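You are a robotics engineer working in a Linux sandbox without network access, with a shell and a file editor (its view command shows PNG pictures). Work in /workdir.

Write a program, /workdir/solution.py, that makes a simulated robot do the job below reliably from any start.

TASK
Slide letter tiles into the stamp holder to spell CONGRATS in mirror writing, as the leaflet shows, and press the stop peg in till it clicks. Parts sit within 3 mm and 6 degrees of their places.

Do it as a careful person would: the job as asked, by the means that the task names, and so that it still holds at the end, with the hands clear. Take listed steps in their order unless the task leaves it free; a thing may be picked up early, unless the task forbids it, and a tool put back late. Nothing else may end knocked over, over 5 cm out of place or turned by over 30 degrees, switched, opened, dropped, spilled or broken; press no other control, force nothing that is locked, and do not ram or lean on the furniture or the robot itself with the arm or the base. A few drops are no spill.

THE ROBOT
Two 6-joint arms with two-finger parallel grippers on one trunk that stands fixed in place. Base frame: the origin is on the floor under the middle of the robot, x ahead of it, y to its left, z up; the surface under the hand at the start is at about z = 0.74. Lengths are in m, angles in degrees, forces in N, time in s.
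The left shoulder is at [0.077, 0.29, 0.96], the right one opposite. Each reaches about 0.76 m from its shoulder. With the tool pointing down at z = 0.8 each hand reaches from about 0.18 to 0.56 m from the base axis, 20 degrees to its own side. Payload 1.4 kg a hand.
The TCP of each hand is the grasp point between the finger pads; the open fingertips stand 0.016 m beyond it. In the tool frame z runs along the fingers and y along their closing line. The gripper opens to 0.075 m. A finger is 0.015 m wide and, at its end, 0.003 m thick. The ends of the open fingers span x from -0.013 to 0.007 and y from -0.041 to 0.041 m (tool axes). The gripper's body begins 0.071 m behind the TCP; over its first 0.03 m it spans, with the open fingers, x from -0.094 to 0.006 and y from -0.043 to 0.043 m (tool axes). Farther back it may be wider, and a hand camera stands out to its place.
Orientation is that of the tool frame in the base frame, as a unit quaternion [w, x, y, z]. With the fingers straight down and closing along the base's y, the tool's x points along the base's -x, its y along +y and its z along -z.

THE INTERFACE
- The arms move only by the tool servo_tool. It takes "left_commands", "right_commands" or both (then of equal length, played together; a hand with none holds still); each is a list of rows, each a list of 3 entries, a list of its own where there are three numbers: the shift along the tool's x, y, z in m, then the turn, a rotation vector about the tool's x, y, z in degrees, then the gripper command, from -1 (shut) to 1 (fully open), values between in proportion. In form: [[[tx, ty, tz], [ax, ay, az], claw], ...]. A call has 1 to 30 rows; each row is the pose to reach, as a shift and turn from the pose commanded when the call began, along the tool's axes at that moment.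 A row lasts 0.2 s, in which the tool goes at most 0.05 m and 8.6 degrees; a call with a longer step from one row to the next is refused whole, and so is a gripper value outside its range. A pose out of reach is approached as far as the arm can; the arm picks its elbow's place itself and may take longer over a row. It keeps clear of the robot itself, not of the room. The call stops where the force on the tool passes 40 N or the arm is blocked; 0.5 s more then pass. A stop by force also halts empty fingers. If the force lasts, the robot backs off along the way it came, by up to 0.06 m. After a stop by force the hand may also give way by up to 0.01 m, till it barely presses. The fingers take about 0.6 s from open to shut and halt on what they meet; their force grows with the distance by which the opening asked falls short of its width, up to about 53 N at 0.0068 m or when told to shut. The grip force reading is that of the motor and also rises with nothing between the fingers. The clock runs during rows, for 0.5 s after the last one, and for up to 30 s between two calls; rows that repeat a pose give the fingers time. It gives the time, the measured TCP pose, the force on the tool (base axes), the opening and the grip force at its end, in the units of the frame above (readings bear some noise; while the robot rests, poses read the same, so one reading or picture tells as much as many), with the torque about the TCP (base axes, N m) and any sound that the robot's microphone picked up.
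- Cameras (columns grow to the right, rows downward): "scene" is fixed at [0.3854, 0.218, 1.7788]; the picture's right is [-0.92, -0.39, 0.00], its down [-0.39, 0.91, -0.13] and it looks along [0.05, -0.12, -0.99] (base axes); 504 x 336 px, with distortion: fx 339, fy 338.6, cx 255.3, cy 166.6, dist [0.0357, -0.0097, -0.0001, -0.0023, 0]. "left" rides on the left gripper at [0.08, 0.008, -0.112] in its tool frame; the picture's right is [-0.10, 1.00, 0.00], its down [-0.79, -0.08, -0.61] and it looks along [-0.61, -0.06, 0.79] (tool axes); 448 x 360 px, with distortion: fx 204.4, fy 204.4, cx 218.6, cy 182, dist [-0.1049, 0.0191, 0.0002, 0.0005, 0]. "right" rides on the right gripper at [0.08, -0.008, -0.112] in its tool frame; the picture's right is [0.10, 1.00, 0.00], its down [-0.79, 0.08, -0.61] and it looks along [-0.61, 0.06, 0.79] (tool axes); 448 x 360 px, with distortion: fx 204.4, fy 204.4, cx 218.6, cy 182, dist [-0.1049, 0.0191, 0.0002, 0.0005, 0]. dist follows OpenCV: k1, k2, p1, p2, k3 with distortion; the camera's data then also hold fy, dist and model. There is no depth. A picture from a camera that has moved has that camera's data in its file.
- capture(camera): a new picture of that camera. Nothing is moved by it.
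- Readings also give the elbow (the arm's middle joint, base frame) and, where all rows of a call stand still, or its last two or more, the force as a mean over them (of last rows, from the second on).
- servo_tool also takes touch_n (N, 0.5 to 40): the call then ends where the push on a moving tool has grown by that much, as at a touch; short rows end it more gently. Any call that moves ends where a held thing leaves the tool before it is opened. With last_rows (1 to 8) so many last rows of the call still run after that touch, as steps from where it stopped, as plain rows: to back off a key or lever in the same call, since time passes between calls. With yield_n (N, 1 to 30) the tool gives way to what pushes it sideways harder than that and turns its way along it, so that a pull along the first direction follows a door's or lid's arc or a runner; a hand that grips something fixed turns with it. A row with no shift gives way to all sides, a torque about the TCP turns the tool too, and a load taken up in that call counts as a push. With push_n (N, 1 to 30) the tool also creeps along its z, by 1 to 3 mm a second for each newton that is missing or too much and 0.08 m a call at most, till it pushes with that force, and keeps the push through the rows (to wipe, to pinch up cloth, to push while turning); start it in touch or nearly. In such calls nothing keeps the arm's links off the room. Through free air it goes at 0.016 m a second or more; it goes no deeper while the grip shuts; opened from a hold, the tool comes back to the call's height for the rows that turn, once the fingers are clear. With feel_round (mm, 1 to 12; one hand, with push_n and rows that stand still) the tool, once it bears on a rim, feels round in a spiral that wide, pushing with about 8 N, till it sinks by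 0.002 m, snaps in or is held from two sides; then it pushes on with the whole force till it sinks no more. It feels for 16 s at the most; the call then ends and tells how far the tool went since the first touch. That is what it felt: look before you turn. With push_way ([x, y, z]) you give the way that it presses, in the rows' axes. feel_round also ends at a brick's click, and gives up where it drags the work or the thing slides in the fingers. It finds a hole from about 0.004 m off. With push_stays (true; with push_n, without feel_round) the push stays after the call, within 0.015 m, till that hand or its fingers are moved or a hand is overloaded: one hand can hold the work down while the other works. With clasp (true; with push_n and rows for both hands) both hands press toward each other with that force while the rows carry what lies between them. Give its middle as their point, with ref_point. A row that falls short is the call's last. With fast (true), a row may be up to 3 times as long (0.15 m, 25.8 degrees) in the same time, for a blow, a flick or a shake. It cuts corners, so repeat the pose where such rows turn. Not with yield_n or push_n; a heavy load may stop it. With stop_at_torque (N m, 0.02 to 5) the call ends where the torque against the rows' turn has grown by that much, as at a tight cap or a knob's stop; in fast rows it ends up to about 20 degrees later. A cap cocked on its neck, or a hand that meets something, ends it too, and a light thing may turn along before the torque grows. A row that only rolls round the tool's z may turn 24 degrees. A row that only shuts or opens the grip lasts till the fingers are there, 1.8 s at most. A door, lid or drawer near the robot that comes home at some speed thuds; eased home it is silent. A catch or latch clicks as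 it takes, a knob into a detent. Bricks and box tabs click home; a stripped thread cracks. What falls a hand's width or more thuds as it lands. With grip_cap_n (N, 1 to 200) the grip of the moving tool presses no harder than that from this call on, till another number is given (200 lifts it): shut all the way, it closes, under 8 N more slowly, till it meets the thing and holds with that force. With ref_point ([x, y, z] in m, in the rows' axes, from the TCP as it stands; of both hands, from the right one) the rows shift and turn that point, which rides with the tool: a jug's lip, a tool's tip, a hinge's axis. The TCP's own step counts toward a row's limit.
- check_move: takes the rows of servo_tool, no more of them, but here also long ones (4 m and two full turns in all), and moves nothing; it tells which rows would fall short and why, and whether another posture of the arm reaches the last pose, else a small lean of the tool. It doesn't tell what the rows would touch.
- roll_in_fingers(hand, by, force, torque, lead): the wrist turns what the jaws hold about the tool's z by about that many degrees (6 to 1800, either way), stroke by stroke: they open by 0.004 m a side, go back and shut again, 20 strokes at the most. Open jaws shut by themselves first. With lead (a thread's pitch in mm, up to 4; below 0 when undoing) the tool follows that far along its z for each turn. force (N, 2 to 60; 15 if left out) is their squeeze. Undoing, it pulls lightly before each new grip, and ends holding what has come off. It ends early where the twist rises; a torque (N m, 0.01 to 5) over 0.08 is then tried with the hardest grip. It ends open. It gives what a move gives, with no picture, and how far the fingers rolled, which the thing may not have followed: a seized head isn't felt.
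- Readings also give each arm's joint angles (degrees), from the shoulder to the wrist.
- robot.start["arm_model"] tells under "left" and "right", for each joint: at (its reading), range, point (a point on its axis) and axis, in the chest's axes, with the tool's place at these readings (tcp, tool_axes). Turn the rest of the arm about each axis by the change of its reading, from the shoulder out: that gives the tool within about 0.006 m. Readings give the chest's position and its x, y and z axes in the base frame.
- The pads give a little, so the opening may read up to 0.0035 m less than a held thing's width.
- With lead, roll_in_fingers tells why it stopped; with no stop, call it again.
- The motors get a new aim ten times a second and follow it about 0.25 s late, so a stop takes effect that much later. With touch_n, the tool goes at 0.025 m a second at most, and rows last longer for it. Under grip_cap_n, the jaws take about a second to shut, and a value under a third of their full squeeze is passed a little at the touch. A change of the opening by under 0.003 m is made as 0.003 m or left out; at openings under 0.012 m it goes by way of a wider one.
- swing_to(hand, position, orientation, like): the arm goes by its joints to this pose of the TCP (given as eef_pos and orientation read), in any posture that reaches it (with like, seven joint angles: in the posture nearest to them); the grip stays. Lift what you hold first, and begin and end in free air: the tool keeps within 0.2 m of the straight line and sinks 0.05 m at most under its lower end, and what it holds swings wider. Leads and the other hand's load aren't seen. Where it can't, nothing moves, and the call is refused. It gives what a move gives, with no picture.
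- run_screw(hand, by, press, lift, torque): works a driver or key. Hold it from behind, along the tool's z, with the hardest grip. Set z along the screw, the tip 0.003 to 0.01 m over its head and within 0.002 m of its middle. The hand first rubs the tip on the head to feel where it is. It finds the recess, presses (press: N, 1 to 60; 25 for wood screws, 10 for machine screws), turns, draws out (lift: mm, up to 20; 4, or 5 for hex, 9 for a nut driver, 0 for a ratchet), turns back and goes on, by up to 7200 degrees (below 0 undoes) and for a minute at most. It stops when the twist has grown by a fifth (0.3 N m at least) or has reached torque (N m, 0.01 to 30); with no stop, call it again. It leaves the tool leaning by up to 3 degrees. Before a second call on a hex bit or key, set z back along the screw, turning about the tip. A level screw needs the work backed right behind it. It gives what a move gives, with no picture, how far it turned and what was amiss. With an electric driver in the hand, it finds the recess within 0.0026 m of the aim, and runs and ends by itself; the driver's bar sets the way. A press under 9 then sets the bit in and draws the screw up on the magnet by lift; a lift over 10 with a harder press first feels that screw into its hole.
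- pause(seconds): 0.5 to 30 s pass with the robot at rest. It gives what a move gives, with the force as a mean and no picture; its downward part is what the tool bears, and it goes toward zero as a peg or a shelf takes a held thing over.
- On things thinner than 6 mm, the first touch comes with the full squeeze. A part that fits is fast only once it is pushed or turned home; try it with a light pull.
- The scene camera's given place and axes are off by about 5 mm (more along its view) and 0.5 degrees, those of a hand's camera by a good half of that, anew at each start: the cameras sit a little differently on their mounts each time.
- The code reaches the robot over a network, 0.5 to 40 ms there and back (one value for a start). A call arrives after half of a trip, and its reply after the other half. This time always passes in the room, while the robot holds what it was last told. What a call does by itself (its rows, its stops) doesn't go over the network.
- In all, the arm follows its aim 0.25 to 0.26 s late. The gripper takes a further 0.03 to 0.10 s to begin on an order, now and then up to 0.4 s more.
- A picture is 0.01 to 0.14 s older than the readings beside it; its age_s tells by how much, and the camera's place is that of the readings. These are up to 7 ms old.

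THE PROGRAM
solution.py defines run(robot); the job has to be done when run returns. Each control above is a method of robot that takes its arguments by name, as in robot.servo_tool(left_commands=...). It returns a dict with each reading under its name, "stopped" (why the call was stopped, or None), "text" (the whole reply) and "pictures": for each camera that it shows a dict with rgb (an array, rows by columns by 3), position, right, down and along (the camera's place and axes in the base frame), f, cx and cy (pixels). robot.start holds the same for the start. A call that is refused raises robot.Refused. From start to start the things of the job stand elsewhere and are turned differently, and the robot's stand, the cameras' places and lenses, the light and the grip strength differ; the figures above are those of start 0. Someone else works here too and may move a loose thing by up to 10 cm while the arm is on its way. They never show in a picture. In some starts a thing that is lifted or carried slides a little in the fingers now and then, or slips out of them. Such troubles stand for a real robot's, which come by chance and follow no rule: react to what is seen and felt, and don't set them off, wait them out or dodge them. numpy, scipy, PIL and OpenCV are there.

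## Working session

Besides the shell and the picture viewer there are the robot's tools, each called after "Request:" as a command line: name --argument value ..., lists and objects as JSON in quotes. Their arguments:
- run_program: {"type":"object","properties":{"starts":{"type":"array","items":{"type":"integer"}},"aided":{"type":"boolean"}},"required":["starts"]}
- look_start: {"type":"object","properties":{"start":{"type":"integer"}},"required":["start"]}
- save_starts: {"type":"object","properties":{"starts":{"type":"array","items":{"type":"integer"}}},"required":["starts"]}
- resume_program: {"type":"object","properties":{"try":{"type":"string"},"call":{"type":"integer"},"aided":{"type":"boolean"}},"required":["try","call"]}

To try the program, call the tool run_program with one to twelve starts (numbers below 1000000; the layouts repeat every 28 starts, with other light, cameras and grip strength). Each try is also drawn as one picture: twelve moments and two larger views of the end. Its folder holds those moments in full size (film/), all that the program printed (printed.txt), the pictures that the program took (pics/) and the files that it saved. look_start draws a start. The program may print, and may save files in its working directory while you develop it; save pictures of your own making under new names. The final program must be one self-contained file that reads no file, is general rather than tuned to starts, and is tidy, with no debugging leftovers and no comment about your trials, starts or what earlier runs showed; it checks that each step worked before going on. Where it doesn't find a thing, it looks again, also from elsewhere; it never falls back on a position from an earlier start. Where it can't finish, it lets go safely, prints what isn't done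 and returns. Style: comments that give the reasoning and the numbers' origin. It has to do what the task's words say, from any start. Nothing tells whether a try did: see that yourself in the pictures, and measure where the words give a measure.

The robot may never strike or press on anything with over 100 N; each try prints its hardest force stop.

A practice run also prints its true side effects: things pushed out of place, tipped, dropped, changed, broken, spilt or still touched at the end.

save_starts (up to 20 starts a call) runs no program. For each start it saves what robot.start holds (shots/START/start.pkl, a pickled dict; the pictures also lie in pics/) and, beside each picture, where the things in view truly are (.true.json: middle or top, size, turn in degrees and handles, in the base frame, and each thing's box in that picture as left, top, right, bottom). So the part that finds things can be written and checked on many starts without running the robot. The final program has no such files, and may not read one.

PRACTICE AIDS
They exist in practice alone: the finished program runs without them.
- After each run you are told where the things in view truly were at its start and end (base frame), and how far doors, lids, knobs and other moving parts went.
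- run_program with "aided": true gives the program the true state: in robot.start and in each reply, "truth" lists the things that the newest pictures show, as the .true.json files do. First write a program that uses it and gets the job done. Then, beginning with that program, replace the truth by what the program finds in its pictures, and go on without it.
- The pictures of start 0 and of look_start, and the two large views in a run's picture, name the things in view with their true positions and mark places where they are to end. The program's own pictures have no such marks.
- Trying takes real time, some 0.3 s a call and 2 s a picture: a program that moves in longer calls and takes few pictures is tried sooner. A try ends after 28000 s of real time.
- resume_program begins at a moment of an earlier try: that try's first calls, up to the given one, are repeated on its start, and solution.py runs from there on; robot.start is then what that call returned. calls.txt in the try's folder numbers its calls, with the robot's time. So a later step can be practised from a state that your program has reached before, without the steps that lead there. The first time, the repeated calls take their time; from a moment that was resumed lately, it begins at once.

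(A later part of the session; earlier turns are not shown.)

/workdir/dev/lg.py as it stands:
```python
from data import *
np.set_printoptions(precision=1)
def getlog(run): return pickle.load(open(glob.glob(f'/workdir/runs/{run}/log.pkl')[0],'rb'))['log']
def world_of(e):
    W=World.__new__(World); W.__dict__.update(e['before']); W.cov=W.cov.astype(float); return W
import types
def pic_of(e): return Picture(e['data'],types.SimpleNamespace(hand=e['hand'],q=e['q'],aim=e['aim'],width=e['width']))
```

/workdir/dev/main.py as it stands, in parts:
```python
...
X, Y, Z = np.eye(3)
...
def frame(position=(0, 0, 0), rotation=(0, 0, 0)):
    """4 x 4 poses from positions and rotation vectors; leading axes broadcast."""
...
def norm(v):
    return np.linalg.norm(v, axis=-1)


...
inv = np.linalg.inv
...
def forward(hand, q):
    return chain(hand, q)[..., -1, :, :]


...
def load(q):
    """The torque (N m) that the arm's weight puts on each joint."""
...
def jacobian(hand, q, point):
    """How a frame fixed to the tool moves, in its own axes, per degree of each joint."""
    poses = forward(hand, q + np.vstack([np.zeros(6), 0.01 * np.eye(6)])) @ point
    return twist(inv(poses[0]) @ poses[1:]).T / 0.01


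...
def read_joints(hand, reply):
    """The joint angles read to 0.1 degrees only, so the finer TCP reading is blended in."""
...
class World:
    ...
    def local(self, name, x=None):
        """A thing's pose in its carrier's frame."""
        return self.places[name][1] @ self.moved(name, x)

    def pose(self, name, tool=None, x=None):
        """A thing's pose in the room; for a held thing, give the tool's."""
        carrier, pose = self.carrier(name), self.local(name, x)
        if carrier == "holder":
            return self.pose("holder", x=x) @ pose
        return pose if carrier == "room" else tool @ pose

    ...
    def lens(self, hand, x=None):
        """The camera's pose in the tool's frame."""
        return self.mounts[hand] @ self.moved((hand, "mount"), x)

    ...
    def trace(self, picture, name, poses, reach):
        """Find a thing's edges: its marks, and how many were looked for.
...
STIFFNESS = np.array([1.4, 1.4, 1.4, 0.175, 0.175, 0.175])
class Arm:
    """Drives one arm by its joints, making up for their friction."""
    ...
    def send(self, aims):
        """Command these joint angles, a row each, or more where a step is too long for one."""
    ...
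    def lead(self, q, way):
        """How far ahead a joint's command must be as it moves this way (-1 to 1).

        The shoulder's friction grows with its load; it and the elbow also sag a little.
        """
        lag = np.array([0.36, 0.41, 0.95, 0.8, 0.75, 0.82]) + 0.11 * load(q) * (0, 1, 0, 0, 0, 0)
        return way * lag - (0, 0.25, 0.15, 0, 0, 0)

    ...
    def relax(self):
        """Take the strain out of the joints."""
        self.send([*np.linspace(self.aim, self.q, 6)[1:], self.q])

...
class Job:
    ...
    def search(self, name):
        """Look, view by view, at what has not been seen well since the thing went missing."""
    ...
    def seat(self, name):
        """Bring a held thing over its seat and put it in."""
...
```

View /tmp/m.png

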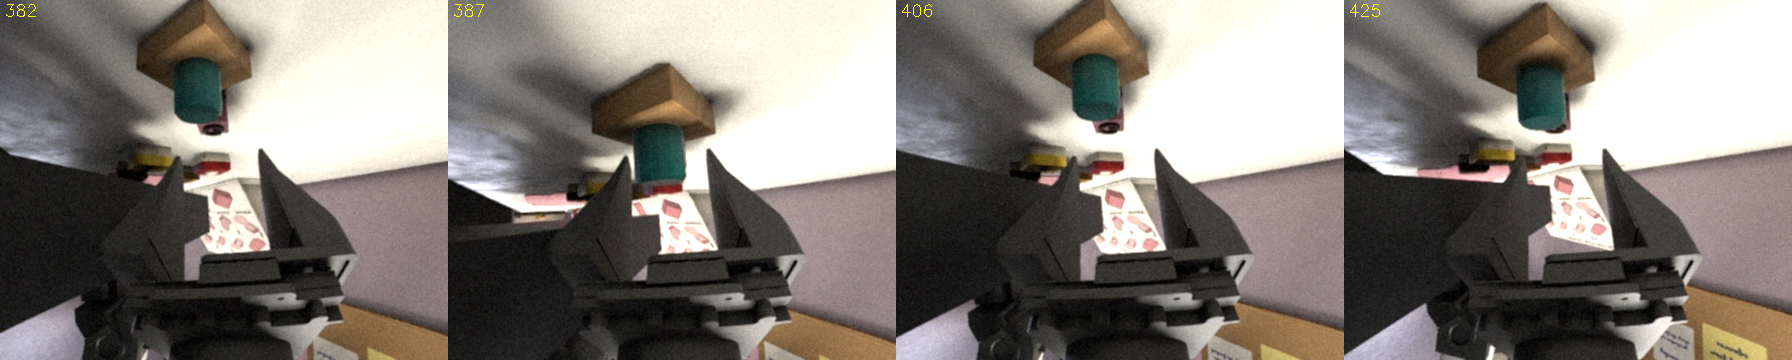

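```bash
cd /workdir/dev; sed -n 1,70p parts/d_world.py; sed -n 104,400p parts/d_world.py
```

```text
# ------------------------------------------------------------- what is believed true

# How an arm's true pose differs from its readings: the usual value and the spread
# of each part, from fits to pictures taken over the whole workspace.
ARM_ERRORS = {
    "base": ((0, 0, 0, 0, -0.6, 0), (10, 3, 3, 0.3, 0.4, 0.3)),  # the arm's foot, moved and tipped
    "offset": ((0, 0, 0, 0, 0, 0), (1, 3, 3, 3, 2.5, 3)),  # the joints' zeros
    "sag": ((0, 0.045, 0.04, 0.5, 0.8, 0), (0, 0.04, 0.08, 0.3, 0.4, 0)),  # degrees per N m borne
    "play": ((0.19, 0.08, 0.06, 0.07, 0.11, 0.08), (0.08,) * 6),  # the link trails its motor
    "mount": ((0, 0, 0, 0, 0, 0), (3, 3, 3, 0.4, 0.4, 0.4)),  # the camera on the hand
    "swell": ((0, -0.4, 0, 0, 0, 0), (0.1, 0.3, 0, 0, 0, 0)),  # px by which pink and teal spread
    "rest": ((0, 0, 0, 0, 0, 0), (0.08, 0.1, 0.12, 0.15, 0.15, 0.15)),  # holds only nearby
}
# A joint stops this far short of its command (measured on slow steps).
FRICTION = np.array([0.3, 1.4, 1.1, 0.75, 0.75, 0.9])
# Where a thing truly is, 0.7 or more of its edges are found, or 0.55 in deep shadow or
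# from low down. To be found among many candidate poses takes more than to be seen again.
SEEN, FOUND = 0.5, 0.58


def flat(shift, angle):
    """The spread of a thing that lies flat on something."""
    return np.array([shift, shift, 0, 0, 0, angle], float)


class World:
    """An iterated Kalman filter over both arms' errors and all things' poses.

    A thing's pose is its last stated place, in its carrier's frame (the room, the holder
    or a hand), times a small correction that is part of the state.
    """

    def __init__(self, start):
        keys = [*itertools.product(SIDE, ARM_ERRORS), *SOLIDS]
        self.slot = {key: slice(6 * i, 6 * i + 6) for i, key in enumerate(keys)}
        self.x = np.zeros(6 * len(keys))
        self.cov = np.zeros((len(self.x),) * 2)
        self.mounts, self.last_view, self.places = {}, {}, {}
        for hand in SIDE:
            for part, (usual, spread) in ARM_ERRORS.items():
                self.x[self.slot[hand, part]] = usual
                self.loosen((hand, part), spread)
            data = start["pictures"][hand]
            axes = Rotation.from_matrix(np.transpose([data["right"], data["down"], data["along"]]))
            camera = frame(room(data["position"]), axes.as_rotvec(degrees=True))
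            self.mounts[hand] = inv(forward(hand, read_joints(hand, start))) @ camera

    def loosen(self, key, spread):
        """Add doubt: six spreads, or rows of six that each are one way of erring."""
        ways = np.diag(spread) if np.ndim(spread) == 1 else spread
        self.cov[self.slot[key], self.slot[key]] += ways.T @ ways

    def put(self, name, pose, spread, carrier="room"):
        """State a thing's place anew and forget what was known of it."""
        self.places[name] = carrier, pose
        self.x[self.slot[name]] = self.cov[self.slot[name]] = self.cov[:, self.slot[name]] = 0
        self.loosen(name, spread)

    def shake(self, name, shift, angle):
        """Allow that a thing has slid and turned: on what it lies on, or between the jaws."""
        if self.carrier(name) not in SIDE:
            return self.loosen(name, flat(shift, angle))
        # Along the line of sight only its size would tell, and that misleads by 2 mm;
        # so it is taken to slide mostly across that line.
        back = inv(self.local(name))
        normal, sight = back[:3, 1], unit((back @ self.lens(self.carrier(name)))[:3, 3] - PINCH)
        across = unit(np.cross(normal, sight))
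        shifts = (shift * across, shift / 5 * np.cross(normal, across),
                  np.radians(angle) * np.cross(PINCH, normal))
        return self.loosen(name, np.hstack([shifts, np.outer((0, 0, angle), normal)]))
            return self.pose("holder", x=x) @ pose
        return pose if carrier == "room" else tool @ pose

    def bias(self, hand, q, trail, x):
        """True minus read joint angles; trail (-1 to 1) is the side the play lies on."""
        offset, sag, play, rest = (x[..., self.slot[hand, part]]
                                   for part in ("offset", "sag", "play", "rest"))
        return offset + sag * load(q) + play * trail + rest

    def base(self, hand, x=None):
        return frame(shoulder(hand)) @ self.moved((hand, "base"), x) @ frame(-shoulder(hand))

    def tool(self, hand, q, aim=None, x=None):
        """The tool's true pose when the joints read q and are commanded to aim."""
        trail = 0 if aim is None else np.clip((q - aim) / FRICTION, -1, 1)
        true = q + self.bias(hand, q, trail, self.x if x is None else x)
        return self.base(hand, x) @ forward(hand, true)

    def joints(self, hand, tool):
        """What the joints read when the tool truly has this pose."""
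        offset = self.x[self.slot[hand, "offset"]]
        true = backward(hand, inv(self.base(hand)) @ tool, LOW[2] + max(offset[2], -4))
        return true - self.bias(hand, true - offset, 0, self.x)

    def lens(self, hand, x=None):
        """The camera's pose in the tool's frame."""
        return self.mounts[hand] @ self.moved((hand, "mount"), x)

    def camera(self, picture):
        return self.tool(picture.hand, picture.q, picture.aim) @ self.lens(picture.hand)

    def in_camera(self, picture, x):
        """The poses of all things in the camera's frame, for one state or many."""
        tool = self.tool(picture.hand, picture.q, picture.aim, x)
        back = inv(tool @ self.lens(picture.hand, x))
        return {name: back @ self.pose(name, tool, x) for name in self.places
                if self.carrier(name) in ("room", "holder", picture.hand)}

    def linearise(self, picture, points):
        """For each thing's points: their pixels, and how these change with the state."""
        free = np.flatnonzero(self.cov.diagonal())
        states = np.vstack([self.x, self.x + 1e-3 * np.eye(len(self.x))[free]])
        poses = self.in_camera(picture, states)
        result = {}
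        for name, some in points.items():
            pixels = picture.project(apply(poses[name], some))
            slopes = np.zeros(pixels.shape[1:] + self.x.shape)
            slopes[..., free] = np.moveaxis(pixels[1:] - pixels[0], 0, -1) / 1e-3
            result[name] = pixels[0], slopes
        return result

    def fit(self, picture, prior, marks, noise):
        """Move the state to suit the marks; gives the new covariance.

        A thing's marks are points of it, directions in the picture, the pixels found for
        them, which count only along those directions, and which swell each is subject to.
        Neighbouring marks err alike, so those of one thing weigh no more than ten together.
        """
        gain, swell = np.eye(len(prior)), self.slot[picture.hand, "swell"]
        if not marks:
            self.x = prior.copy()
        for _ in range(3 if marks else 0):
            rows, misses, weights = [], [], []
            linear = self.linearise(picture, {name: m[0] for name, m in marks.items()})
            for name, (pixels, slopes) in linear.items():
                _, normals, found, swells = marks[name]
                rows.append(np.einsum("na,nak->nk", normals, slopes))
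                rows[-1][:, swell] = swells
                misses.append(((found - pixels) * normals).sum(1) - swells @ self.x[swell])
                weights.append(np.full(len(found), min(1, 10 / len(found)) / noise**2))
            rows, misses, weights = map(np.concatenate, (rows, misses, weights))
            wanted, trust = misses + rows @ (self.x - prior), np.ones(len(misses))
            for _ in range(4):  # stray marks lose their weight
                weighted = rows.T * (weights * trust)
                gain = inv(np.eye(len(prior)) + self.cov @ weighted @ rows)
                step = gain @ self.cov @ (weighted @ wanted)
                trust = 1 / (1 + ((wanted - rows @ step) / (1.5 * noise)) ** 2)
            self.x = prior + step
        cov = gain @ self.cov
        return (cov + cov.T) / 2

    def standing_at(self, pose):
        """The loose things that are believed to stand in this very place."""
        return {name for name in self.places.keys() - {"holder"}
                if self.carrier(name) == "room" and norm((self.pose(name) - pose)[:2, 3]) < 12}

    def recognise(self, picture):
        """Read loose tiles and the peg. One that isn't where it was believed is put anew."""
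        camera, marks = self.camera(picture), {}
        readings = [picture.read_tile(camera, blob) for blob in picture.blobs("pink")]
        readings += [picture.read_peg(camera, blob) for blob in picture.blobs("teal")]
        # What shows in the slot or in the hand is no loose thing, whatever it reads as.
        screens = [(ROW if name == "holder" else SOLIDS[name], inv(camera @ pose))
                   for name, pose in self.in_camera(picture, self.x).items()
                   if name in ("holder", self.held(picture.hand))]
        for name, pose, score in sorted(filter(None, readings), key=lambda r: -r[2]):
            ray = np.array([camera[:3, 3], pose[:3, 3] + 9 * Z])
            if (name in marks or self.carrier(name) not in (None, "room")
                    or any(solid.entry(*apply(back, ray)) < 1 for solid, back in screens)):
                continue
            points = level([(10, 0), (0, 10), (-10, 0), (0, -10)], LETTER_Z)
            agrees = name in self.places
            if agrees:
                period = 1e-3 if name == "peg" else 180 if name in REVERSIBLE else 360
                angle = heading(inv(pose) @ self.pose(name))
                pose = pose @ turn(Z, period * round(angle / period))
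                agrees = abs(angle - period * round(angle / period)) < 20
            found = picture.project(apply(inv(camera) @ pose, points))
            if agrees:
                pixels, slopes = self.linearise(picture, {name: points})[name]
                miss, slope = (found - pixels).mean(0), slopes.mean(0)
                # Within 4.5 standard deviations, it is taken not to have been moved.
                agrees = miss @ np.linalg.solve(slope @ self.cov @ slope.T + np.eye(2), miss) < 20
            if not agrees:
                # No misreading scores 0.8. Under that, a thing is not taken to stand in
                # another's place, nor to have been moved by much over 100 mm.
                far = name in self.places and norm((self.pose(name) - pose)[:2, 3]) > 120
                if score < 0.8 and (far or self.standing_at(pose) - {name}):
                    continue
                self.put(name, pose, flat(60, 0 if name == "peg" else 20))
            marks[name] = (np.repeat(points, 2, 0), np.tile(np.eye(2), (4, 1)),
                           np.repeat(found, 2, 0), np.zeros((8, 6)))
        return marks

    def entry(self, poses, name, points, other, swell):
        """Where the camera's rays through a thing's points enter another thing."""
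        back = inv(poses[other])
        return SOLIDS[other].entry(back[:3, 3], apply(back @ poses[name], points), swell)

    def unhidden(self, picture, poses, name, points):
        """Which of a thing's points neither the robot nor another thing hides."""
        lens, camera = self.lens(picture.hand), self.camera(picture)
        margin = -0.5 if self.carrier(name) == picture.hand else 3
        keep = picture.shows(apply(poses[name], points))
        keep &= picture.gripper.entry(lens[:3, 3], apply(lens @ poses[name], points), margin) > 1
        keep &= PLATE.entry(camera[:3, 3], apply(camera @ poses[name], points)) > 1
        for other in poses.keys() - {name} if keep.any() else ():
            keep &= self.entry(poses, name, points, other, 1 if name == "holder" else -0.7) > 1
        return keep

    def outline(self, picture, name, poses):
        """A thing's edges that should show, by kind: middles, and spans with it to one side."""
        solid, eye = SOLIDS[name], inv(poses[name])[:3, 3]
        kinds = {{"holder": "metal", "peg": "teal"}.get(name, "pink"): EDGES[name]}
        if name in GLYPHS:
            # Close and from low down, the raised letter's flanks mislead; the top's rim doesn't.
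            low = norm(eye) < 170 and eye[2] - TILE_TOP < 0.65 * norm(eye - TILE_TOP * Z)
            kinds.update({"crease": TILE_RIM} if low else {"ink": GLYPH_LINES[name]})
        for kind, (points, spans) in kinds.items():
            across = unit(np.cross(spans, points - eye))
            outer, inner = (np.isfinite(solid.entry(eye, points + s * across)) for s in (0.2, -0.2))
            sign = np.where(outer, -1, 1)[:, None]
            if kind in ("pink", "teal"):  # colour shows only the silhouette
                keep = outer != inner
            else:
                keep = solid.entry(eye, points, -0.1) > 0.999
                keep &= outer & inner | (kind != "crease")
            points, spans, across = points[keep], (sign * spans)[keep], (sign * across)[keep]
            keep = self.unhidden(picture, poses, name, points)
            if kind == "pink":  # before another tile, the outline does not show
                for other in poses.keys() & GLYPHS.keys() - {name}:
                    keep &= np.isinf(self.entry(poses, name, points + 2 * across, other, 0))
            if keep.any():
                yield kind, points[keep], spans[keep]

    def trace(self, picture, name, poses, reach):
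        """Find a thing's edges: its marks, and how many were looked for.

        First the whole outline is shifted, by up to reach px, to where it suits best.
        """
        offsets = np.arange(-reach - 4, reach + 4.1, STEP)
        found = []
        for kind, points, spans in self.outline(picture, name, poses):
            pixels, a, b = (picture.project(apply(poses[name], points + s * spans))
                            for s in (0, -0.5, 0.5))
            normals = unit(b - a)[:, ::-1] * (1, -1)
            strength = picture.responses(kind, pixels, b - a, normals, offsets)
            swells = np.tile([kind == "pink", kind == "teal", 0, 0, 0, 0], (len(points), 1))
            long = norm(spans) * norm(b - a) > 3
            found.append([v[long] for v in (points, pixels, normals, strength, swells)])
        if sum(len(some[0]) for some in found) < 8:
            return None, 0
        points, pixels, normals, strength, swells = map(np.concatenate, zip(*found))
        n = np.arange(len(points))
        shifts = np.mgrid[-reach:reach + 0.1:0.5, -reach:reach + 0.1:0.5].reshape(2, -1).T
        shifts = shifts[norm(shifts) <= reach]
        samples = np.round((shifts @ normals.T - offsets[0]) / STEP).astype(int)
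        weights = 1 / ((normals @ normals.T) ** 4).sum(1)  # each direction counts alike
        votes = np.tanh(strength / 3)[n, samples] @ weights
        shift = shifts[np.argmax(votes * (1 - 0.15 * (norm(shifts) / (reach + 1)) ** 2))]
        away = offsets - (normals @ shift)[:, None]
        k = np.where(np.abs(away) < 1.8, strength, -np.inf).argmax(1)
        before, peak, after = strength[n, k - 1], strength[n, k], strength[n, k + 1]
        good = (peak > 1) & (peak >= before) & (peak >= after)
        # Edges are found in any clutter, so the colour must suit as well. But of the
        # held peg, little more than its top may show, and the hand's shadow blackens that.
        if name != "holder" and (name != "peg" or self.carrier(name) not in SIDE):
            core = CORE + (PIN + 3) * Z * (name == "peg")
            core = apply(poses[name], core[self.unhidden(picture, poses, name, core)])
            good &= picture.tint(name, picture.project(core) + shift) > 1
        vertex = (after - before) / np.maximum(2 * peak - before - after, 1e-6) / 2  # of a parabola
        pixels = pixels + normals * (offsets[k] + STEP * vertex)[:, None]
        return [v[good] for v in (points, normals, pixels, swells)], len(points)

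    def update(self, picture):
        """Learn from a picture. Gives, for each thing in view, the share of its edges found."""
        hand = picture.hand
        # What is left of an arm's error fades over some 20 degrees of travel or 2 of strain.
        strain = picture.aim - picture.q
        now = np.append(picture.q, 10 * strain * (np.abs(strain) > 2 * FRICTION))
        kept = 0.9 * np.exp(-norm(now - self.last_view.get(hand, now)) / 20)
        self.last_view[hand], rest = now, self.slot[hand, "rest"]
        self.x[rest] *= kept
        self.cov[rest] *= kept
        self.cov[:, rest] *= kept
        self.loosen((hand, "rest"), np.sqrt(1 - kept**2) * np.array(ARM_ERRORS["rest"][1]))

        self.loosen((hand, "swell"), (0.05, 0.15, 0, 0, 0, 0))
        if self.held(hand):  # it may slide; but the grip tells its turn better than a picture
            self.shake(self.held(hand), 0.3, 0.15)

        read = self.recognise(picture)
        prior = self.x.copy()
        cov = self.fit(picture, prior, read, 1.5)
        poses = self.in_camera(picture, self.x)
        # Tiles share their outline, so one is not sought where another was just read.
        ousted = set().union(*(self.standing_at(self.pose(name)) for name in read)) - read.keys()
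        near = [name for name, pose in poses.items() if norm(pose[:3, 3]) < 450
                and picture.shows(apply(pose, SOLIDS[name].corners)).any() and name not in ousted]
        # Each outline is sought within 2.5 standard deviations of where it is due.
        origins = self.linearise(picture, dict.fromkeys(near, np.zeros((1, 3))))
        reach = {name: min(2 + round(2.5 * np.sqrt(np.trace(slopes[0] @ cov @ slopes[0].T))), 12)
                 for name, (_, slopes) in origins.items()}
        shares = {}
        for first in (True, False, False):
            marks = {}
            for name in near:
                some, sought = self.trace(picture, name, poses, reach[name] if first else 0)
                if sought:
                    shares[name] = len(some[0]) / sought
                    if shares[name] > SEEN:
                        marks[name] = some
            if marks:
                cov = self.fit(picture, prior, marks, 0.5)
                poses = self.in_camera(picture, self.x)
        self.cov = cov
        return shares

    def try_out(self, name, poses, spread, carrier, pictures):
        """Put a thing at that pose where most of its edges are found; gives their share."""
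        shares = []
        for pose in poses:
            self.put(name, pose, spread, carrier)
            traces = [self.trace(p, name, self.in_camera(p, self.x), 3) for p in pictures
                      if p.detail(self.camera(p), self.pose(name)[:3, 3]) > 0.25]
            found = sum(len(marks[0]) for marks, _ in traces if marks)
            shares.append(found / sum(sought + 5 for _, sought in traces) if found else 0)
        self.put(name, poses[np.argmax(shares)], spread, carrier)
        return max(shares)

    def find_in_holder(self, picture, name):
        """Try a tile out all along the slot, or the peg in its hole; gives the share found."""
        if name == "peg":
            poses = frame([(HOLE, 0, FLOOR - PIN)])
            return self.try_out(name, poses, (0.2, 0.2, 3, 0, 0, 0), "holder", [picture])
        poses = frame(np.outer(np.arange(PLACES[name], END, 3), X) + FLOOR * Z)
        return self.try_out(name, poses, (2, 0.5, 0, 0, 0, 2), "holder", [picture])

    def ground_views(self, pictures, spots, detail):
        """For each picture: which of a grid of spots it shows, and the log brightness's slope."""
        for picture in pictures:
            camera, lens = self.camera(picture), self.lens(picture.hand)
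            points = apply(inv(camera), spots)
            seen = picture.shows(points) & (picture.detail(camera, spots) > detail)
            seen[seen] = picture.gripper.entry(lens[:3, 3], apply(lens, points[seen]), 5) > 1
            light = picture.sample(picture.light, picture.project(points))
            dx, dy = np.gradient(np.log(light + 12))
            yield seen, dx + 1j * dy

    def find_wall(self, pictures, inside):
        """The line beyond these points where the table darkens most: its normal and distance."""
        cell, fall, cover = 6, 0, 1
        spots = np.moveaxis(np.mgrid[0:1000:cell, -700:700:cell, 0:1][..., 0], 0, -1) + 0.0
        for seen, slope in self.ground_views(pictures, spots, 0.08):
            fall, cover = fall - seen * slope / (np.abs(slope) + 0.5), cover + seen
        lines = []
        for out in turn(Z, np.arange(-120, 121))[:, :3, 0]:
            first = (inside @ out[:2]).max()
            steps = np.floor((spots @ out - first) / cell).astype(int)
            near = (steps >= 0) & (steps < 50)
            sums = np.bincount(steps[near], (fall / cover * (out @ (1, -1j, 0))).real[near], 50)
            sums = ndimage.gaussian_filter1d(sums, 1.5)
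            lines.append((sums.max(), out, first + cell * (sums.argmax() + 0.5)))
        return max(lines, key=lambda line: line[0])[1:]

    def find_holder(self, pictures):
        """Put the holder where its edges suit the pictures best; gives the share found."""
```

```bash
cd /workdir/dev; sed -n 1,170p parts/b_shapes.py
```

```text
# --------------------------------------------------------------------------- shapes
# All sizes were measured in calibrated close-ups. Each thing's origin is the middle of
# its underside.


def combinations(*ranges):
    return np.array(list(itertools.product(*ranges)), float).T


def box(x0, x1, y0, y1, z0, z1):
    return combinations((x0, x1), (y0, y1), (z0, z1)).T


def level(outline, z):
    return np.array([(x, y, z) for x, y in outline], float)


def prism(outline, z0, z1):
    return np.vstack([level(outline, z0), level(outline, z1)])


def arc(x, y, rx, ry, start=0, end=360):
    angles = np.radians(np.linspace(start, end, round(abs(end - start) / 22.5) + 1))
    return [(x + rx * np.cos(a), y + ry * np.sin(a)) for a in angles]


def bevelled(x, y):
    """A rectangle's closed outline, with 1 mm off its corners."""
    side = [(x, 1 - y), (x, y - 1), (x - 1, y), (1 - x, y)]
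    return side + [(-a, -b) for a, b in side] + side[:1]


def wires(outline, z0, z1):
    """All edges of the prism over a closed outline."""
    low, high = level(outline, z0), level(outline, z1)
    return [low, high, *zip(low[1:], high[1:])]


def pieces(lines, length):
    """Cut polylines into pieces of about this length; gives their middles and spans."""
    middles, spans = [], []
    for a, b in (pair for line in lines for pair in zip(line, line[1:])):
        a, span = np.array(a, float), np.subtract(b, a)
        n = max(1, round(norm(span) / length))
        middles += [a + span * (i + 0.5) / n for i in range(n)]
        spans += [span / n] * n
    return np.array(middles), np.array(spans)


class Solid:
    """A union of convex parts, each given by its corners."""

    def __init__(self, *parts):
        faces = [np.unique(ConvexHull(part).equations.round(5), axis=0) for part in parts]
        self.corners = np.vstack(parts)
        self.faces = np.vstack(faces)
        self.firsts = np.cumsum([0] + [len(f) for f in faces[:-1]])

    def heights(self, points):
        return points @ self.faces[:, :3].T + self.faces[:, 3]

    def distance(self, points):
        """Negative inside; outside never more than the true distance."""
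        batches = np.array_split(points.reshape(-1, 3), points.size // 9000 + 1)  # to spare memory
        gaps = [np.maximum.reduceat(self.heights(p), self.firsts, -1).min(-1) for p in batches]
        return np.concatenate(gaps).reshape(points.shape[:-1])

    def entry(self, eye, points, swell=0.0):
        """Where the rays from the eye (0) through the points (1) enter; inf if never."""
        a, b = self.heights(eye) - swell, self.heights(points) - swell
        t = a / np.where(a == b, -1e-9, a - b)
        enter = np.maximum.reduceat(np.where(a > b, t, -np.inf), self.firsts, -1)
        leave = np.minimum.reduceat(np.where(a > b, np.inf, t), self.firsts, -1)
        return np.where((enter < leave) & (leave > 0), enter, np.inf).min(-1)


# A tile is a pink cube on a foot that stands out along y, with a dark letter on top.
HALF, TILE_TOP, FOOT_Y, FOOT_TOP, LETTER_Z = 11, 20.4, 16, 3.4, 21.75
BODY, FOOT = bevelled(HALF, HALF), bevelled(HALF, FOOT_Y)
TILE_EDGES = pieces(wires(BODY, 0.3, TILE_TOP) + wires(FOOT, 0.3, FOOT_TOP), 5)
TILE_RIM = pieces([level(BODY, TILE_TOP)], 5)
TILE = Solid(np.vstack([prism(BODY, 0.3, TILE_TOP), TILE_RIM[0]]), prism(FOOT, 0.3, FOOT_TOP))
# The middle lines of the letters, mirrored as on the tiles, upright along y. E and Y
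# are spare tiles: they are known so as not to be taken for others.
STROKE = 2.6
HALF_S = [(-5.4, 5.3), (-3, 7.1), (0, 7.6), (3.2, 7.1), (5.8, 5), (6.2, 2.6), (4.2, 0.5), (0, 0)]
GLYPHS = {
    "S": [HALF_S, [(-x, -y) for x, y in HALF_S]],
    "T": [[(-6.6, 7.4), (6.6, 7.4)], [(0, 7.4), (0, -7.4)]],
    "A": [[(-7, -7.4), (-0.4, 7.4), (0.4, 7.4), (7, -7.4)], [(-5, -3.3), (5, -3.3)]],
    "R": [[(5.3, -7.4), (5.3, 7.5), *arc(-1.5, 3.6, 4.2, 3.9, 90, 270), (5.3, -0.3)],
          [(-1, -1), (-6, -7.4)]],
    "G": [[*arc(0.3, 0, 6.7, 7.5, 135, -178), (-0.2, -0.3)]],
    "N": [[(-6, 7.4), (-6, -7.4)], [(-5.3, -7.4), (5.3, 7.4)], [(6, 7.4), (6, -7.4)]],
    "O": [arc(0, 0, 6.7, 7.5)],
    "C": [arc(-0.3, 0, 6.7, 7.5, -135, 135)],
    "E": [[(-5, 7.5), (5.3, 7.5), (5.3, -7.5), (-5, -7.5)], [(5.3, 0), (-3.3, 0)]],
    "Y": [[(-6.3, 7.4), (0, -0.5), (6.3, 7.4)], [(0, -0.5), (0, -7.4)]],
}
GLYPH_LINES = {letter: pieces([level(line, LETTER_Z) for line in lines], 3)
               for letter, lines in GLYPHS.items()}
REVERSIBLE = "SNO"  # these look the same upside down
WORD = "CONGRATS"[::-1]  # the leaflet's order: the S goes in first, to the closed end

# The holder is a T slot along x, closed at -x. At +x its lips are cut away, which leaves
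# a flared bay for loading, with the peg's hole in its floor.
END, FLANK, FLOOR, WALL_TOP, LIP_TOP = 111, 29, 14, 18.1, 21
STOP, SLOT, LIP_END, THROAT, MOUTH, HOLE = -101.2, 11.7, 73.1, 16.4, 18.5, 87.1
LIP = [(STOP, SLOT), (67.6, SLOT), (LIP_END, 14.5), (LIP_END, FLANK), (-END, FLANK)]
WALL = [(LIP_END, FLANK), (LIP_END, THROAT), (END, MOUTH), (END, FLANK), (LIP_END, FLANK)]
MIRROR = np.array([1, -1, 1])
HALF_PARTS = [prism(LIP, WALL_TOP, LIP_TOP), prism(WALL, 0, WALL_TOP),
              box(-END, LIP_END, THROAT, FLANK, 0, WALL_TOP)]
HALF_LINES = [level([(STOP, 0), *LIP, (-END, 0)], LIP_TOP), level(LIP[:2], WALL_TOP),
              level(WALL, WALL_TOP), level([*WALL[1:3], (END, 0)], FLOOR),
              level([(-END, 0), (-END, FLANK), (END, FLANK), (END, 0)], 0),
              level([(STOP, 0), (STOP, SLOT)], FLOOR), prism([(END, MOUTH)], FLOOR, WALL_TOP),
              prism([(END, FLANK)], 0, WALL_TOP), prism([(-END, FLANK)], 0, LIP_TOP)]
HOLDER = Solid(box(-END, END, -FLANK, FLANK, 0, FLOOR), box(-END, STOP, -FLANK, FLANK, 0, LIP_TOP),
               *HALF_PARTS, *(part * MIRROR for part in HALF_PARTS))
HOLDER_EDGES = pieces([*HALF_LINES, *(line * MIRROR for line in HALF_LINES),
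                       level(arc(HOLE, 0, 5.5, 5.5), FLOOR)], 9)

PLACES = {name: -90 + 21.9 * i for i, name in enumerate(WORD)}  # shoulder to shoulder
ROW = Solid(box(-END, END, -HALF, HALF, FLOOR, FLOOR + TILE_TOP))  # the room for tiles

# The peg is a teal knob on a pin; it stands in a wooden block as high as the holder's floor.
PIN, KNOB, PEG_TOP = 8, 11, 29
PEG = Solid(prism(arc(0, 0, KNOB, KNOB), PIN, PEG_TOP), prism(arc(0, 0, 4, 4), 0, PIN))
PEG_EDGES = pieces(wires(arc(0, 0, KNOB, KNOB), PIN, PEG_TOP), 6)
BLOCK = Solid(prism(arc(0, 0, 29, 29), 0, FLOOR))  # 40 mm square, turned any way

SOLIDS = {"holder": HOLDER, "peg": PEG, **dict.fromkeys(GLYPHS, TILE)}
EDGES = {"holder": HOLDER_EDGES, "peg": PEG_EDGES, **dict.fromkeys(GLYPHS, TILE_EDGES)}

CORE = combinations((-7, 0, 7), (-7, 0, 7), (11, 17)).T  # well inside a tile, and the knob too

PINCH = 14 * Z  # about where the jaws hold a thing
TIP = 16  # the fingertips stand this far beyond the TCP
FULL_WIDTH = 75


def finger(width):
    """A wedge that thickens outwards and away from the camera, in tool axes."""
    y = width / 2
    return np.vstack([box(-4, 6, y, y + 3, TIP, TIP), box(-55, 6, y, y + 28, -60, -60)])


def ribs(width, count):
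    """This many points along each long edge of both fingers."""
    points = np.linspace(*np.split(finger(width), 2), count).reshape(-1, 3)
    return np.unique(np.vstack([points, points * MIRROR]), axis=0)


def gripper(width):
    """The fingers at this opening, their slides, the body and its motor."""
    y = width / 2 + 30
    return [finger(width), finger(width) * MIRROR, box(-60, 6, -y, y, -72, -58),
            box(-94, 6, -43, 43, -102, -68), box(-76, -12, -32, 32, -200, -100)]


# The plate that the arms stand on overhangs the table and hides what lies near it.
PLATE = Solid(box(-200, 182, -600, 600, 60, 107))
CAMERA = Rotation.from_rotvec([0, -0.65, 0]).apply(box(-17, 17, -26, 26, -17, 17)) + (88, 0, -122)
```

```bash
cd /workdir/dev; cat > t85.py <<'E'
from lg import *
import re,os
rows=[]
for r in sorted(glob.glob('/workdir/runs/0[345]*')):
    if not os.path.exists(r+'/trace.txt') or not os.path.exists(r+'/log.pkl') or r.split('/')[-1]<'036': continue
    t=open(r+'/trace.txt').read()
    ps=[int(n) for n in re.findall(r"== press \['peg'\] at call (\d+)",t)]
    if not ps: continue
    L=pickle.load(open(r+'/log.pkl','rb'))['log']; by={e['n']:e for e in L}
    for p in ps:
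        s=by[p]; h=s['hand']; W=world_of(s); zs=[];out='-';lead=[];F=[]
        n=p+1
        while n in by and by[n]['kind']=='servo_tool' and len(by[n]['kw'][h+'_commands'])>=12:
            e=by[n]; zs.append(forward(h,read_joints(h,e['reply']))[2,3]); lead.append(max(norm(np.array(c[0]))*1e3 for c in e['kw'][h+'_commands']))
            if any(k in str(e['reply'].get('heard')) for k in('click','snap')): out='click'
            if e['reply']['stopped']: out+=' '+e['reply']['stopped'][-70:-45]
            n+=1
        m=re.search(rf"\n *{p} seat.*est \[(.*?)\](?: true \[(.*?)\])?",t)
        tool=W.tool(h,s['q'],s['aim']); cam=(inv(W.pose('holder'))@tool@W.lens(h))[:3,3]
        rows.append((r.split('/')[-1],9+3*(len(zs)-1),out,lead[-1],np.array(zs)-zs[0],m.group(1).split()[:3],m.group(2),s['q'],cam))
    del L,by
pickle.dump(rows,open('t85.pkl','wb'))
E
python t85.py; python - <<'E'
import pickle,numpy as np
np.set_printoptions(precision=1,suppress=True,linewidth=200)
R=pickle.load(open('/workdir/dev/t85.pkl','rb'))
print(len(R)); import collections
print(sorted(collections.Counter((r[1],r[2]) for r in R).items()))
for r in R:
    if r[1]>=24 or r[2]!='click' or int(r[0].split('start')[1])%28==7: print(r[0],r[1],r[2],round(r[3]),r[4],' '.join(r[5]),r[6],'elb',round(r[7][2]),'camx',round(r[8][0]-87))
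E
```

```text
61
[((12, 'click'), 1), ((15, 'click'), 11), ((18, 'click'), 13), ((21, 'click'), 14), ((24, '- hand): the arm was blocke'), 1), ((24, 'click'), 9), ((27, 'click'), 9), ((27, 'click s are from after the stop'), 1), ((30, '- hand): the arm was blocke'), 1), ((30, 'click'), 1)]
038_start106 24 click 65 [ 0.  -0.3 -1.1 -2.4 -2.4 -5.9] 88. -0.5 13.1 None elb 78 camx -102
038_start119 18 click 97 [ 0.  -0.8 -1.2 -5.2] 86.8 -0. 12.1 None elb 67 camx -132
038_start147 15 click 75 [ 0.  -0.7 -4. ] 86.1 -0. 13.4 None elb 68 camx -140
038_start65 24 click 48 [ 0.  -0.3 -0.4 -1.6 -1.9 -6. ] 86. 0. 12.8 None elb 94 camx 92
039_start56 24 click 93 [ 0.  -0.4 -1.6 -1.8 -2.3 -6.6] 87.4 -0. 13. None elb 85 camx -127
039_start59 30 - hand): the arm was blocke 122 [ 0.   0.  -0.1 -0.1  0.2  0.  -7.1 -6.7] 85.7 0.5 14.6 None elb 56 camx -116
039_start70 24 click 41 [ 0.  -0.3 -1.4 -1.6 -1.9 -6.2] 87.5 0.1 13.7 None elb 93 camx 82
039_start85 27 click 33 [ 0.  -0.  -0.3 -1.5 -2.  -1.8 -5.2] 86. -0. 12.7 None elb 115 camx 84
039_start95 27 click s are from after the stop 92 [ 0.  -0.3 -0.4 -1.9 -2.1 -2.3 -5.3] 86.5 0.1 14.2 None elb 63 camx -115
042_start120 24 click 44 [ 0.  -0.3 -1.4 -1.9 -2.3 -6.3] 87.5 0.2 13.6 None elb 88 camx 82
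042_start123 27 click 70 [ 0.  -0.4 -0.6 -1.8 -2.  -2.5 -6.4] 86.1 -0.2 13.6 None elb 74 camx -72
042_start128 30 click 100 [ 0.  -0.2 -0.6 -0.9 -2.  -2.2 -2.3 -6.2] 87.8 0.1 13.9 None elb 82 camx 108
043_start169 27 click 33 [ 0.  -0.3 -0.5 -1.8 -2.1 -2.4 -5.9] 86.3 -0.2 12.6 None elb 115 camx 84
043_start174 27 click 87 [ 0.  -0.3 -0.4 -1.8 -1.7 -2.1 -6.4] 87.7 0.2 13.7 None elb 83 camx 107
043_start175 24 click 136 [ 0.  -0.2 -1.1 -1.8 -1.9 -5.8] 87. 0.1 11.9 None elb 74 camx -139
044_start186 27 click 74 [ 0.  -0.2 -0.4 -1.6 -1.9 -2.3 -6.2] 86.4 -0.1 13.3 None elb 73 camx -64
044_start190 24 click 69 [ 0.  -0.4 -1.5 -1.8 -2.3 -5.8] 87.7 -0.1 12.5 None elb 76 camx -101
044_start192 27 click 88 [ 0.  -0.3 -0.5 -1.6 -1.9 -2.  -6.1] 86.3 0.1 13.1 None elb 82 camx 110
044_start194 24 click 41 [ 0.  -1.2 -1.5 -1.8 -2.4 -6.3] 87. 0. 13.9 None elb 92 camx 85
044_start198 24 click 54 [ 0.  -0.2 -0.5 -1.6 -2.1 -6. ] 87. -0. 13.2 None elb 90 camx 94
045_start224 27 click 106 [ 0.  -0.2 -0.4 -1.6 -1.9 -2.2 -6.4] 87.2 -0. 13.7 None elb 85 camx -124
045_start228 27 click 90 [ 0.  -0.3 -0.6 -1.6 -1.9 -2.3 -6.2] 87.7 -0.1 14. None elb 80 camx 111
045_start231 27 click 161 [ 0.  -0.3 -0.6 -1.6 -1.9 -2.4 -5.9] 87.2 -0.2 13.6 None elb 69 camx -137
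058_start315 24 - hand): the arm was blocke 151 [ 0.  -0.2 -1.  -0.8 -1.4 -0. ] 88.5 -0.2 12.7 86.  -0.2 elb 45 camx -135
```

```bash
cd /workdir/dev; python - <<'E'
from lg import *
R=pickle.load(open('t85.pkl','rb'))
for run in ('038_start119','039_start59','042_start128','043_start175','045_start224','045_start231','058_start315'):
    L=getlog(run); by={e['n']:e for e in L}
    import re
    p=int(re.findall(r"== press \['peg'\] at call (\d+)",open(f'/workdir/runs/{run}/trace.txt').read())[0])
    s=by[p]; h=s['hand']; W=world_of(s); tool=W.tool(h,s['q'],s['aim'])
    flex=np.degrees(-Z@(tool[:3,:3]@jacobian(h,s['q'],frame(W.local('peg')[:3,3]))[:3]))/1000/STIFFNESS
    f=[r for r in R if r[0]==run][0]
    es=[by[p+i] for i in range(1,(f[1]-9)//3+2)]
    print(run,h,f[1],f[2][:30],'q',s['q'].round(),'lead',flex*f[1],'tilt',round(np.degrees(np.arccos(-tool[2,2]))),'dt',np.diff([e['reply']['time'] for e in es])[-3:])
    if 'block' in f[2]: print(es[-1]['reply']['text'][:900])
E
```

```text
038_start119 left 18 click q [-24.  57.  67.  19.   3.   6.] lead [ 0.   7.2  4.3 10.5 -0.6 -0. ] tilt 34 dt [3.  3.  2.9]
039_start59 right 30 - hand): the arm was blocke q [ 27.  61.  56.  48.  -7. -24.] lead [-0.3 10.9  6.   5.9  1.4 -0.1] tilt 19 dt [3.  2.9 2. ]
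time: 1019.5
left_eef_pos: [0.3017, 0.3422, 1.1262]
left_orientation: [0.263, -0.087, 0.961, 0.022]
left_contact_force: [-0.4, 0.2, 0.5]
left_wrist_torque: [0.01, 0.0, 0.03]
left_grip_width: 0.0537
left_gripper_force: 0.0
left_joint angles: [-10.1, -15.1, 0.0, 85.1, 79.4, 89.9, 0.3]
left_elbow: [0.0119, 0.2911, 1.215]
right_eef_pos: [0.5336, -0.0545, 0.7826]
right_orientation: [0.154, -0.43, 0.886, 0.076]
right_contact_force: [0.8, 0.7, 5.0]
right_wrist_torque: [-0.03, -0.02, 0.01]
right_grip_width: 0.0203
right_gripper_force: 53.8
right_joint angles: [26.7, 61.7, 0.0, 55.9, 44.4, 81.7, -23.6]
right_elbow: [0.2861, -0.1859, 1.085]
right joints allow a turn about the tool's z of: [140.0, -90.0]
chest position: [-0.0, -0.0, 0.96]
chest axes: [[1.0, -0.0001, 0.0001], [0.0001, 1.0, 0.0], [-0.0001, 0.0, 1.0]]
stops so far: 1
stopped in row 7 (right hand): the arm was blocked; the commanded po
042_start128 right 30 click q [ 31.  47.  82.  33.  -5. -20.] lead [0.  9.5 5.2 3.6 0.2 0. ] tilt 15 dt [3.  3.  2.9]
043_start175 left 24 click q [-25.  54.  74.  16.   8.  11.] lead [ 0.   9.3  5.6 13.7 -1.9  0.1] tilt 34 dt [2.9 3.  2.9]
045_start224 left 27 click q [-26.  46.  85.  34. -26. -49.] lead [0.5 8.9 5.4 8.  5.5 0. ] tilt 29 dt [2.9 2.9 3. ]
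045_start231 left 27 click q [-24.  56.  69.  18.   3.   6.] lead [ 0.  10.8  6.4 15.7 -0.7 -0.1] tilt 34 dt [2.9 2.9 3.5]
058_start315 left 24 - hand): the arm was blocke q [-26.  68.  45.  29.   4.   6.] lead [ 0.  10.3  6.  14.2 -0.7 -0.1] tilt 34 dt [3.  2.9 1.9]
time: 1412.5
left_eef_pos: [0.6171, 0.0227, 0.7943]
left_orientation: [0.308, 0.272, 0.908, -0.083]
left_contact_force: [-7.4, 4.6, 0.3]
left_wrist_torque: [-0.05, -0.06, 0.0]
left_grip_width: 0.0203
left_gripper_force: 54.7
left_joint angles: [26.0, 67.9, 0.0, 46.7, 28.4, 86.5, -6.2]
left_elbow: [0.2982, 0.1841, 1.0591]
right_eef_pos: [0.3001, -0.3418, 1.1264]
right_orientation: [0.263, 0.088, 0.961, -0.022]
right_contact_force: [0.0, -0.8, -0.2]
right_wrist_torque: [0.01, 0.01, 0.0]
right_grip_width: 0.0546
right_gripper_force: 0.0
right_joint angles: [-9.9, -15.4, 0.0, 85.2, 79.6, 90.0, 0.5]
right_elbow: [0.0109, -0.291, 1.215]
left joints allow a turn about the tool's z of: [110.0, -120.0]
chest position: [-0.0, -0.0, 0.9601]
chest axes: [[1.0, 0.0001, 0.0], [-0.0001, 1.0, 0.0], [0.0, 0.0, 1.0]]
stops so far: 1
stopped in row 7 (left hand): the arm was blocked; the commanded pose is 
```

```bash
cd /workdir/dev; cat resume.py | head -40; cat xp3.py | head -50; sed -n 1,200p parts/a_geom.py | grep -n "def \|^[A-Z]" 
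```

```text
# usage: resume.py run:name[:step] ...  -> appends saved beliefs to solution.py, prints the calls to resume from
from lg import *
import re,base64,zlib,os,subprocess
S={}
for a in sys.argv[1:]:
    run,name,*step=a.split(':'); step=step[0] if step else 'take'
    f=f'/workdir/dev/st_{run}_{name}_{step}.pkl'
    if not os.path.exists(f):
        tr=open(f'/workdir/runs/{run}/trace.txt').read()
        call=int(step) if step.isdigit() else int(re.search(rf"== {step} \['{name}'\] at call (\d+)",tr)[1])
        log=getlog(run); L=[e for e in log if e['kind']=='snap']
        i=max(i for i,e in enumerate(L) if e['n']<=call); last=L[i]; assert last['n']==call,(last['n'],call)
        w=re.findall(r"wall \S+ \[\s*(\S+)\s+(\S+)\s+\S+\s*\] (\S+)",tr[:tr.index(f'at call {call}')])[-1]
        T0={}
        for e in L: T0={**e['T'],**T0}
        W=world_of(L[i+1]); b=dict(L[i+1]['before']); b['cov']=b['cov'].astype(float)
        h0=T0['holder']; home=frame((*h0[0][:2],0),h0[1]*Z)
        st=dict(call=call,time=[e for e in log if e['kind']!='snap' and e['n']<call][-1]['reply']['time'],world=b,hand=last['hand'],aim=last['aim'],width=last['width'],
            wall=(unit(np.array([float(w[0]),float(w[1]),0])),float(w[2])),vacated=[T0[n][0] for n in W.loaded() if n in T0]+list(apply(home,HOLDER.corners)),
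            done=[n for n in WORD[:WORD.index(name)]] if name in WORD else list(WORD)+['peg']*(name=='holder'),home=home,T=T0)
        pickle.dump(st,open(f,'wb'))
    st=pickle.load(open(f,'rb')); S[a]=st; print(a,'call',st['call'],'time',st['time'])
subprocess.run(['sh','/workdir/dev/mk.sh'])
open('/workdir/solution.py','a').write(f'''
import base64 as _b, zlib as _z
_S = _pk.loads(_z.decompress(_b.b64decode({base64.b64encode(zlib.compress(pickle.dumps(S)))!r})))
_init = Job.__init__
def _init2(s, robot):
    robot.start = dict(robot.start, pictures={{h: robot.r.capture(camera=h)['pictures'][h] for h in SIDE}})
    _init(s, robot); t = robot.start['time']
    k = min(_S, key=lambda k: abs(_S[k]['time'] - t)); st = _S[k]; _say('resumed', k, t, st['time'])
    s.world.__dict__.update(st['world']); s.plan.wall = st['wall']; s.plan.vacated = list(st['vacated']); s.done = set(st['done']); s.home = st['home']
    s.holder_lost = False; robot.n = st['call']; s.draws = 3 * (not st['done'])
    for h, a in s.arms.items():
        a.opening = float(min((0, NARROW, WIDE, 75), key=lambda w: abs(w - a.width))) if not s.world.held(h) else 0
        if h == st['hand']: a.aim = st['aim']
        else: a.swing(np.array([10.0 * SIDE[h], -15, 85, 80, 0, 0])); a.parked = True
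        s.snap(a)
Job.__init__ = _init2
_fin = Job.finish

import pickle
def run(robot):
    job = Job(robot); arm = job.arms['left']; job.park(job.arms['right']); arm.opening = 54
    LOG = []
    def rec(tag, a0, q0): LOG.append((tag, q0, a0, arm.q, arm.aim, arm.reply['time'], arm.reply['text']))
    def go(tag, aims):
        a0, q0 = arm.aim, arm.q; arm.send(aims); rec(tag, a0, q0)
    def sw(tag, aim):
        a0, q0 = arm.aim, arm.q; arm.swing(aim); rec(tag, a0, q0)
    job.park(arm)
    for e in (26, 44):
        q = np.array([-18, 88 - 0.62 * e, e, 52 - 0.38 * e, 0, 0.])
        job.fold(arm, q + (0, -6, 0, 0, 0, 0)); arm.swing(arm.q); job.fold(arm, q)
        if e == 26:
            for k in range(8): go(f'{e} zero', [arm.aim] * 5)
            for k in range(8): go(f'{e} tiny', [arm.aim + 0.003 * (-1) ** k] * 5)
            for k in range(8): go(f'{e} roll', [arm.aim + (0, 0, 0, 0, 0, 1 * (-1) ** k)] * 5)
            for k in range(8): go(f'{e} table', [arm.aim + (0.5 * (-1) ** k, 0, 0, 0, 0, 0)] * 5)
        for j, size in ((2, 0.6), (1, 0.6)):
            for s in [1] * 5 + [-1] * 10 + [1] * 5:
                sw(f'{e} swing {j}', arm.aim + s * size * np.eye(6)[j])
            job.fold(arm, q + (0, -3, 0, 0, 0, 0)); job.fold(arm, q)
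        for k in range(6):
            sw('', q + (0, -2.5, 0, 0, 0, 0)); LOG.pop(); sw(f'{e} down', q + (0, 1.5, 0, 0, 0, 0))
    job.park(arm)
    pickle.dump(LOG, open('xp.pkl', 'wb'))
3:The arms are soft and read their pose wrongly by degrees, while a tile fits the holder
8:Lengths are in mm and angles in degrees. The room frame is the base frame, but with
22:X, Y, Z = np.eye(3)
23:TABLE = 740 * Z
26:def frame(position=(0, 0, 0), rotation=(0, 0, 0)):
37:def turn(axis, angle):
41:def twist(pose):
47:def apply(pose, points):
52:def heading(pose):
56:def norm(v):
60:def unit(v):
67:def hanging(position, yaw, tilt=0, lean=0):
79:SIDE = {"left": 1, "right": -1}
80:LINKS = np.array([(0, 0, 0), (20, 0, 0), (0, 0, 264), (-60, 0, 245), (0, 0, 74), (0, 0, 0)])
81:AXES = np.array([Z, Y, Y, Y, X, Z])
82:TCP = np.array([44, 0, 166.3])
83:LOW = np.array([-100, -40, 21, -84, -60, -114])
84:HIGH = np.array([100, 112, 165, 84, 60, 114])
87:MASSES = np.array([0, 1.5, 1.0, 0.45, 0.4, 0.7])
88:CENTRES = np.array([(0, 0, 0), (0, 0, 132), (-30, 0, 122), (0, 0, 52), (0, 0, 0), (5, 0, 60)])
91:def shoulder(hand):
95:def chain(hand, q):
103:def forward(hand, q):
107:def backward(hand, pose, straightest):
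125:def slack(q):
130:def load(q):
139:def jacobian(hand, q, point):
145:def room(position):
149:def read_joints(hand, reply):
```

```bash
cd /workdir/dev; python - <<'E'
from lg import *
L=getlog('058_start315'); by={e['n']:e for e in L}; s=by[784]; h='left'; W=world_of(s); tool=W.tool(h,s['q'],s['aim'])
flex=np.degrees(-Z@(tool[:3,:3]@jacobian(h,s['q'],frame(W.local('peg')[:3,3]))[:3]))/1000/STIFFNESS
open('xp4_state.py','w').write(f"\nAIM=np.array({s['aim'].tolist()}); FLEX=np.array({flex.tolist()})\n")
E
cat > xp4.py <<'E'
def run(robot):
    np.set_printoptions(precision=1, suppress=True)
    arm = Arm(robot, 'left'); arm.aim = AIM; arm.opening = 0; q = arm.q
    for force in range(9, 40, 3):
        forces = np.interp(range(1, 11), (0, 5, 6, 10), (5, force, force, 5))
        t = arm.reply['time']
        try: arm.send(q + np.outer(forces, FLEX) + arm.lead(q, np.clip(10 * FLEX, -1, 1)))
        except Trouble as e: print('stop', e); q = arm.q
        print(force, round(arm.reply['time'] - t, 1), forward('left', arm.q)[:3, 3] - forward('left', q)[:3, 3], arm.reply.get('heard'))
        if arm.clicked: break
    arm.relax()
E
cat main.py xp4_state.py xp4.py > ../solution.py; sed -n '784,792p' ../runs/058_start315/calls.txt
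```

```text
784 1395.3 s capture
785 1398.8 s servo_tool
786 1401.8 s servo_tool
787 1404.7 s servo_tool
788 1407.7 s servo_tool
789 1410.6 s servo_tool
790 1412.5 s servo_tool
791 1413.5 s pause
792 1414.5 s pause
```

Request:
resume_program --try "058_start315" --call 784 --aided true

```text
start 315: the program ran to its end; ended at 1414 s after 8 calls; force stops 0; side effects: stamp stop is still touched; picture: runs/059_start315/film.png
truly, at the start (base frame, m): stamp holder middle [0.627, 0.096, 0.751], turned -31.0 degrees; letter s tile middle [0.464, -0.039, 0.752], turned -97.0 degrees; letter t tile middle [0.271, -0.117, 0.752], turned -110.0 degrees; letter a tile middle [0.533, -0.014, 0.752], turned -72.0 degrees; letter r tile middle [0.227, -0.025, 0.752], turned 124.0 degrees; letter g tile middle [0.395, 0.113, 0.752], turned -82.0 degrees; letter n tile middle [0.382, -0.114, 0.752], turned -140.0 degrees; letter o tile middle [0.39, -0.213, 0.752], turned 130.0 degrees; letter c tile middle [0.283, -0.054, 0.752], turned -84.0 degrees; teal stop peg middle [0.278, -0.275, 0.761], turned 145.0 degrees; letter y tile middle [0.332, -0.24, 0.752], turned -119.0 degrees; peg block middle [0.278, -0.275, 0.747], turned -125.0 degrees; letter e tile middle [0.516, 0.042, 0.752], turned -144.0 degrees; stamp leaflet middle [0.678, -0.24, 0.873], turned -143.0 degrees
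truly, at the end (base frame, m): stamp holder middle [0.553, 0.076, 0.751], turned -33.0 degrees; letter s tile middle [0.477, 0.125, 0.766], turned -33.0 degrees; letter t tile middle [0.495, 0.113, 0.766], turned -33.0 degrees; letter a tile middle [0.513, 0.101, 0.766], turned -33.0 degrees; letter r tile middle [0.532, 0.089, 0.766], turned -33.0 degrees; letter g tile middle [0.55, 0.078, 0.766], turned -33.0 degrees; letter n tile middle [0.569, 0.066, 0.766], turned -33.0 degrees; letter o tile middle [0.587, 0.054, 0.766], turned 147.0 degrees; letter c tile middle [0.605, 0.042, 0.766], turned -33.0 degrees; teal stop peg middle [0.626, 0.029, 0.761], turned -157.0 degrees; letter e tile middle [0.516, 0.042, 0.752], turned -144.0 degrees; stamp leaflet middle [0.678, -0.24, 0.873], turned -143.0 degrees; letter y tile middle [0.332, -0.24, 0.752], turned -119.0 degrees
9 3.0 [-1.6  0.5 -5.7] None
12 2.5 [-1.6 -0.3 -5.8] None
15 2.5 [-2.1 -0.1 -6.5] None
18 2.6 [-1.3  0.2 -6.6] None
21 2.5 [-1.5  0.5 -7. ] None
stop stopped in row 7 (left hand): the arm was blocked; the commanded pose is now the measured one
24 1.9 [0. 0. 0.] None
stop stopped in row 9 (left hand): the arm was blocked; the commanded pose is now the measured one
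27 2.2 [0. 0. 0.] snap
```

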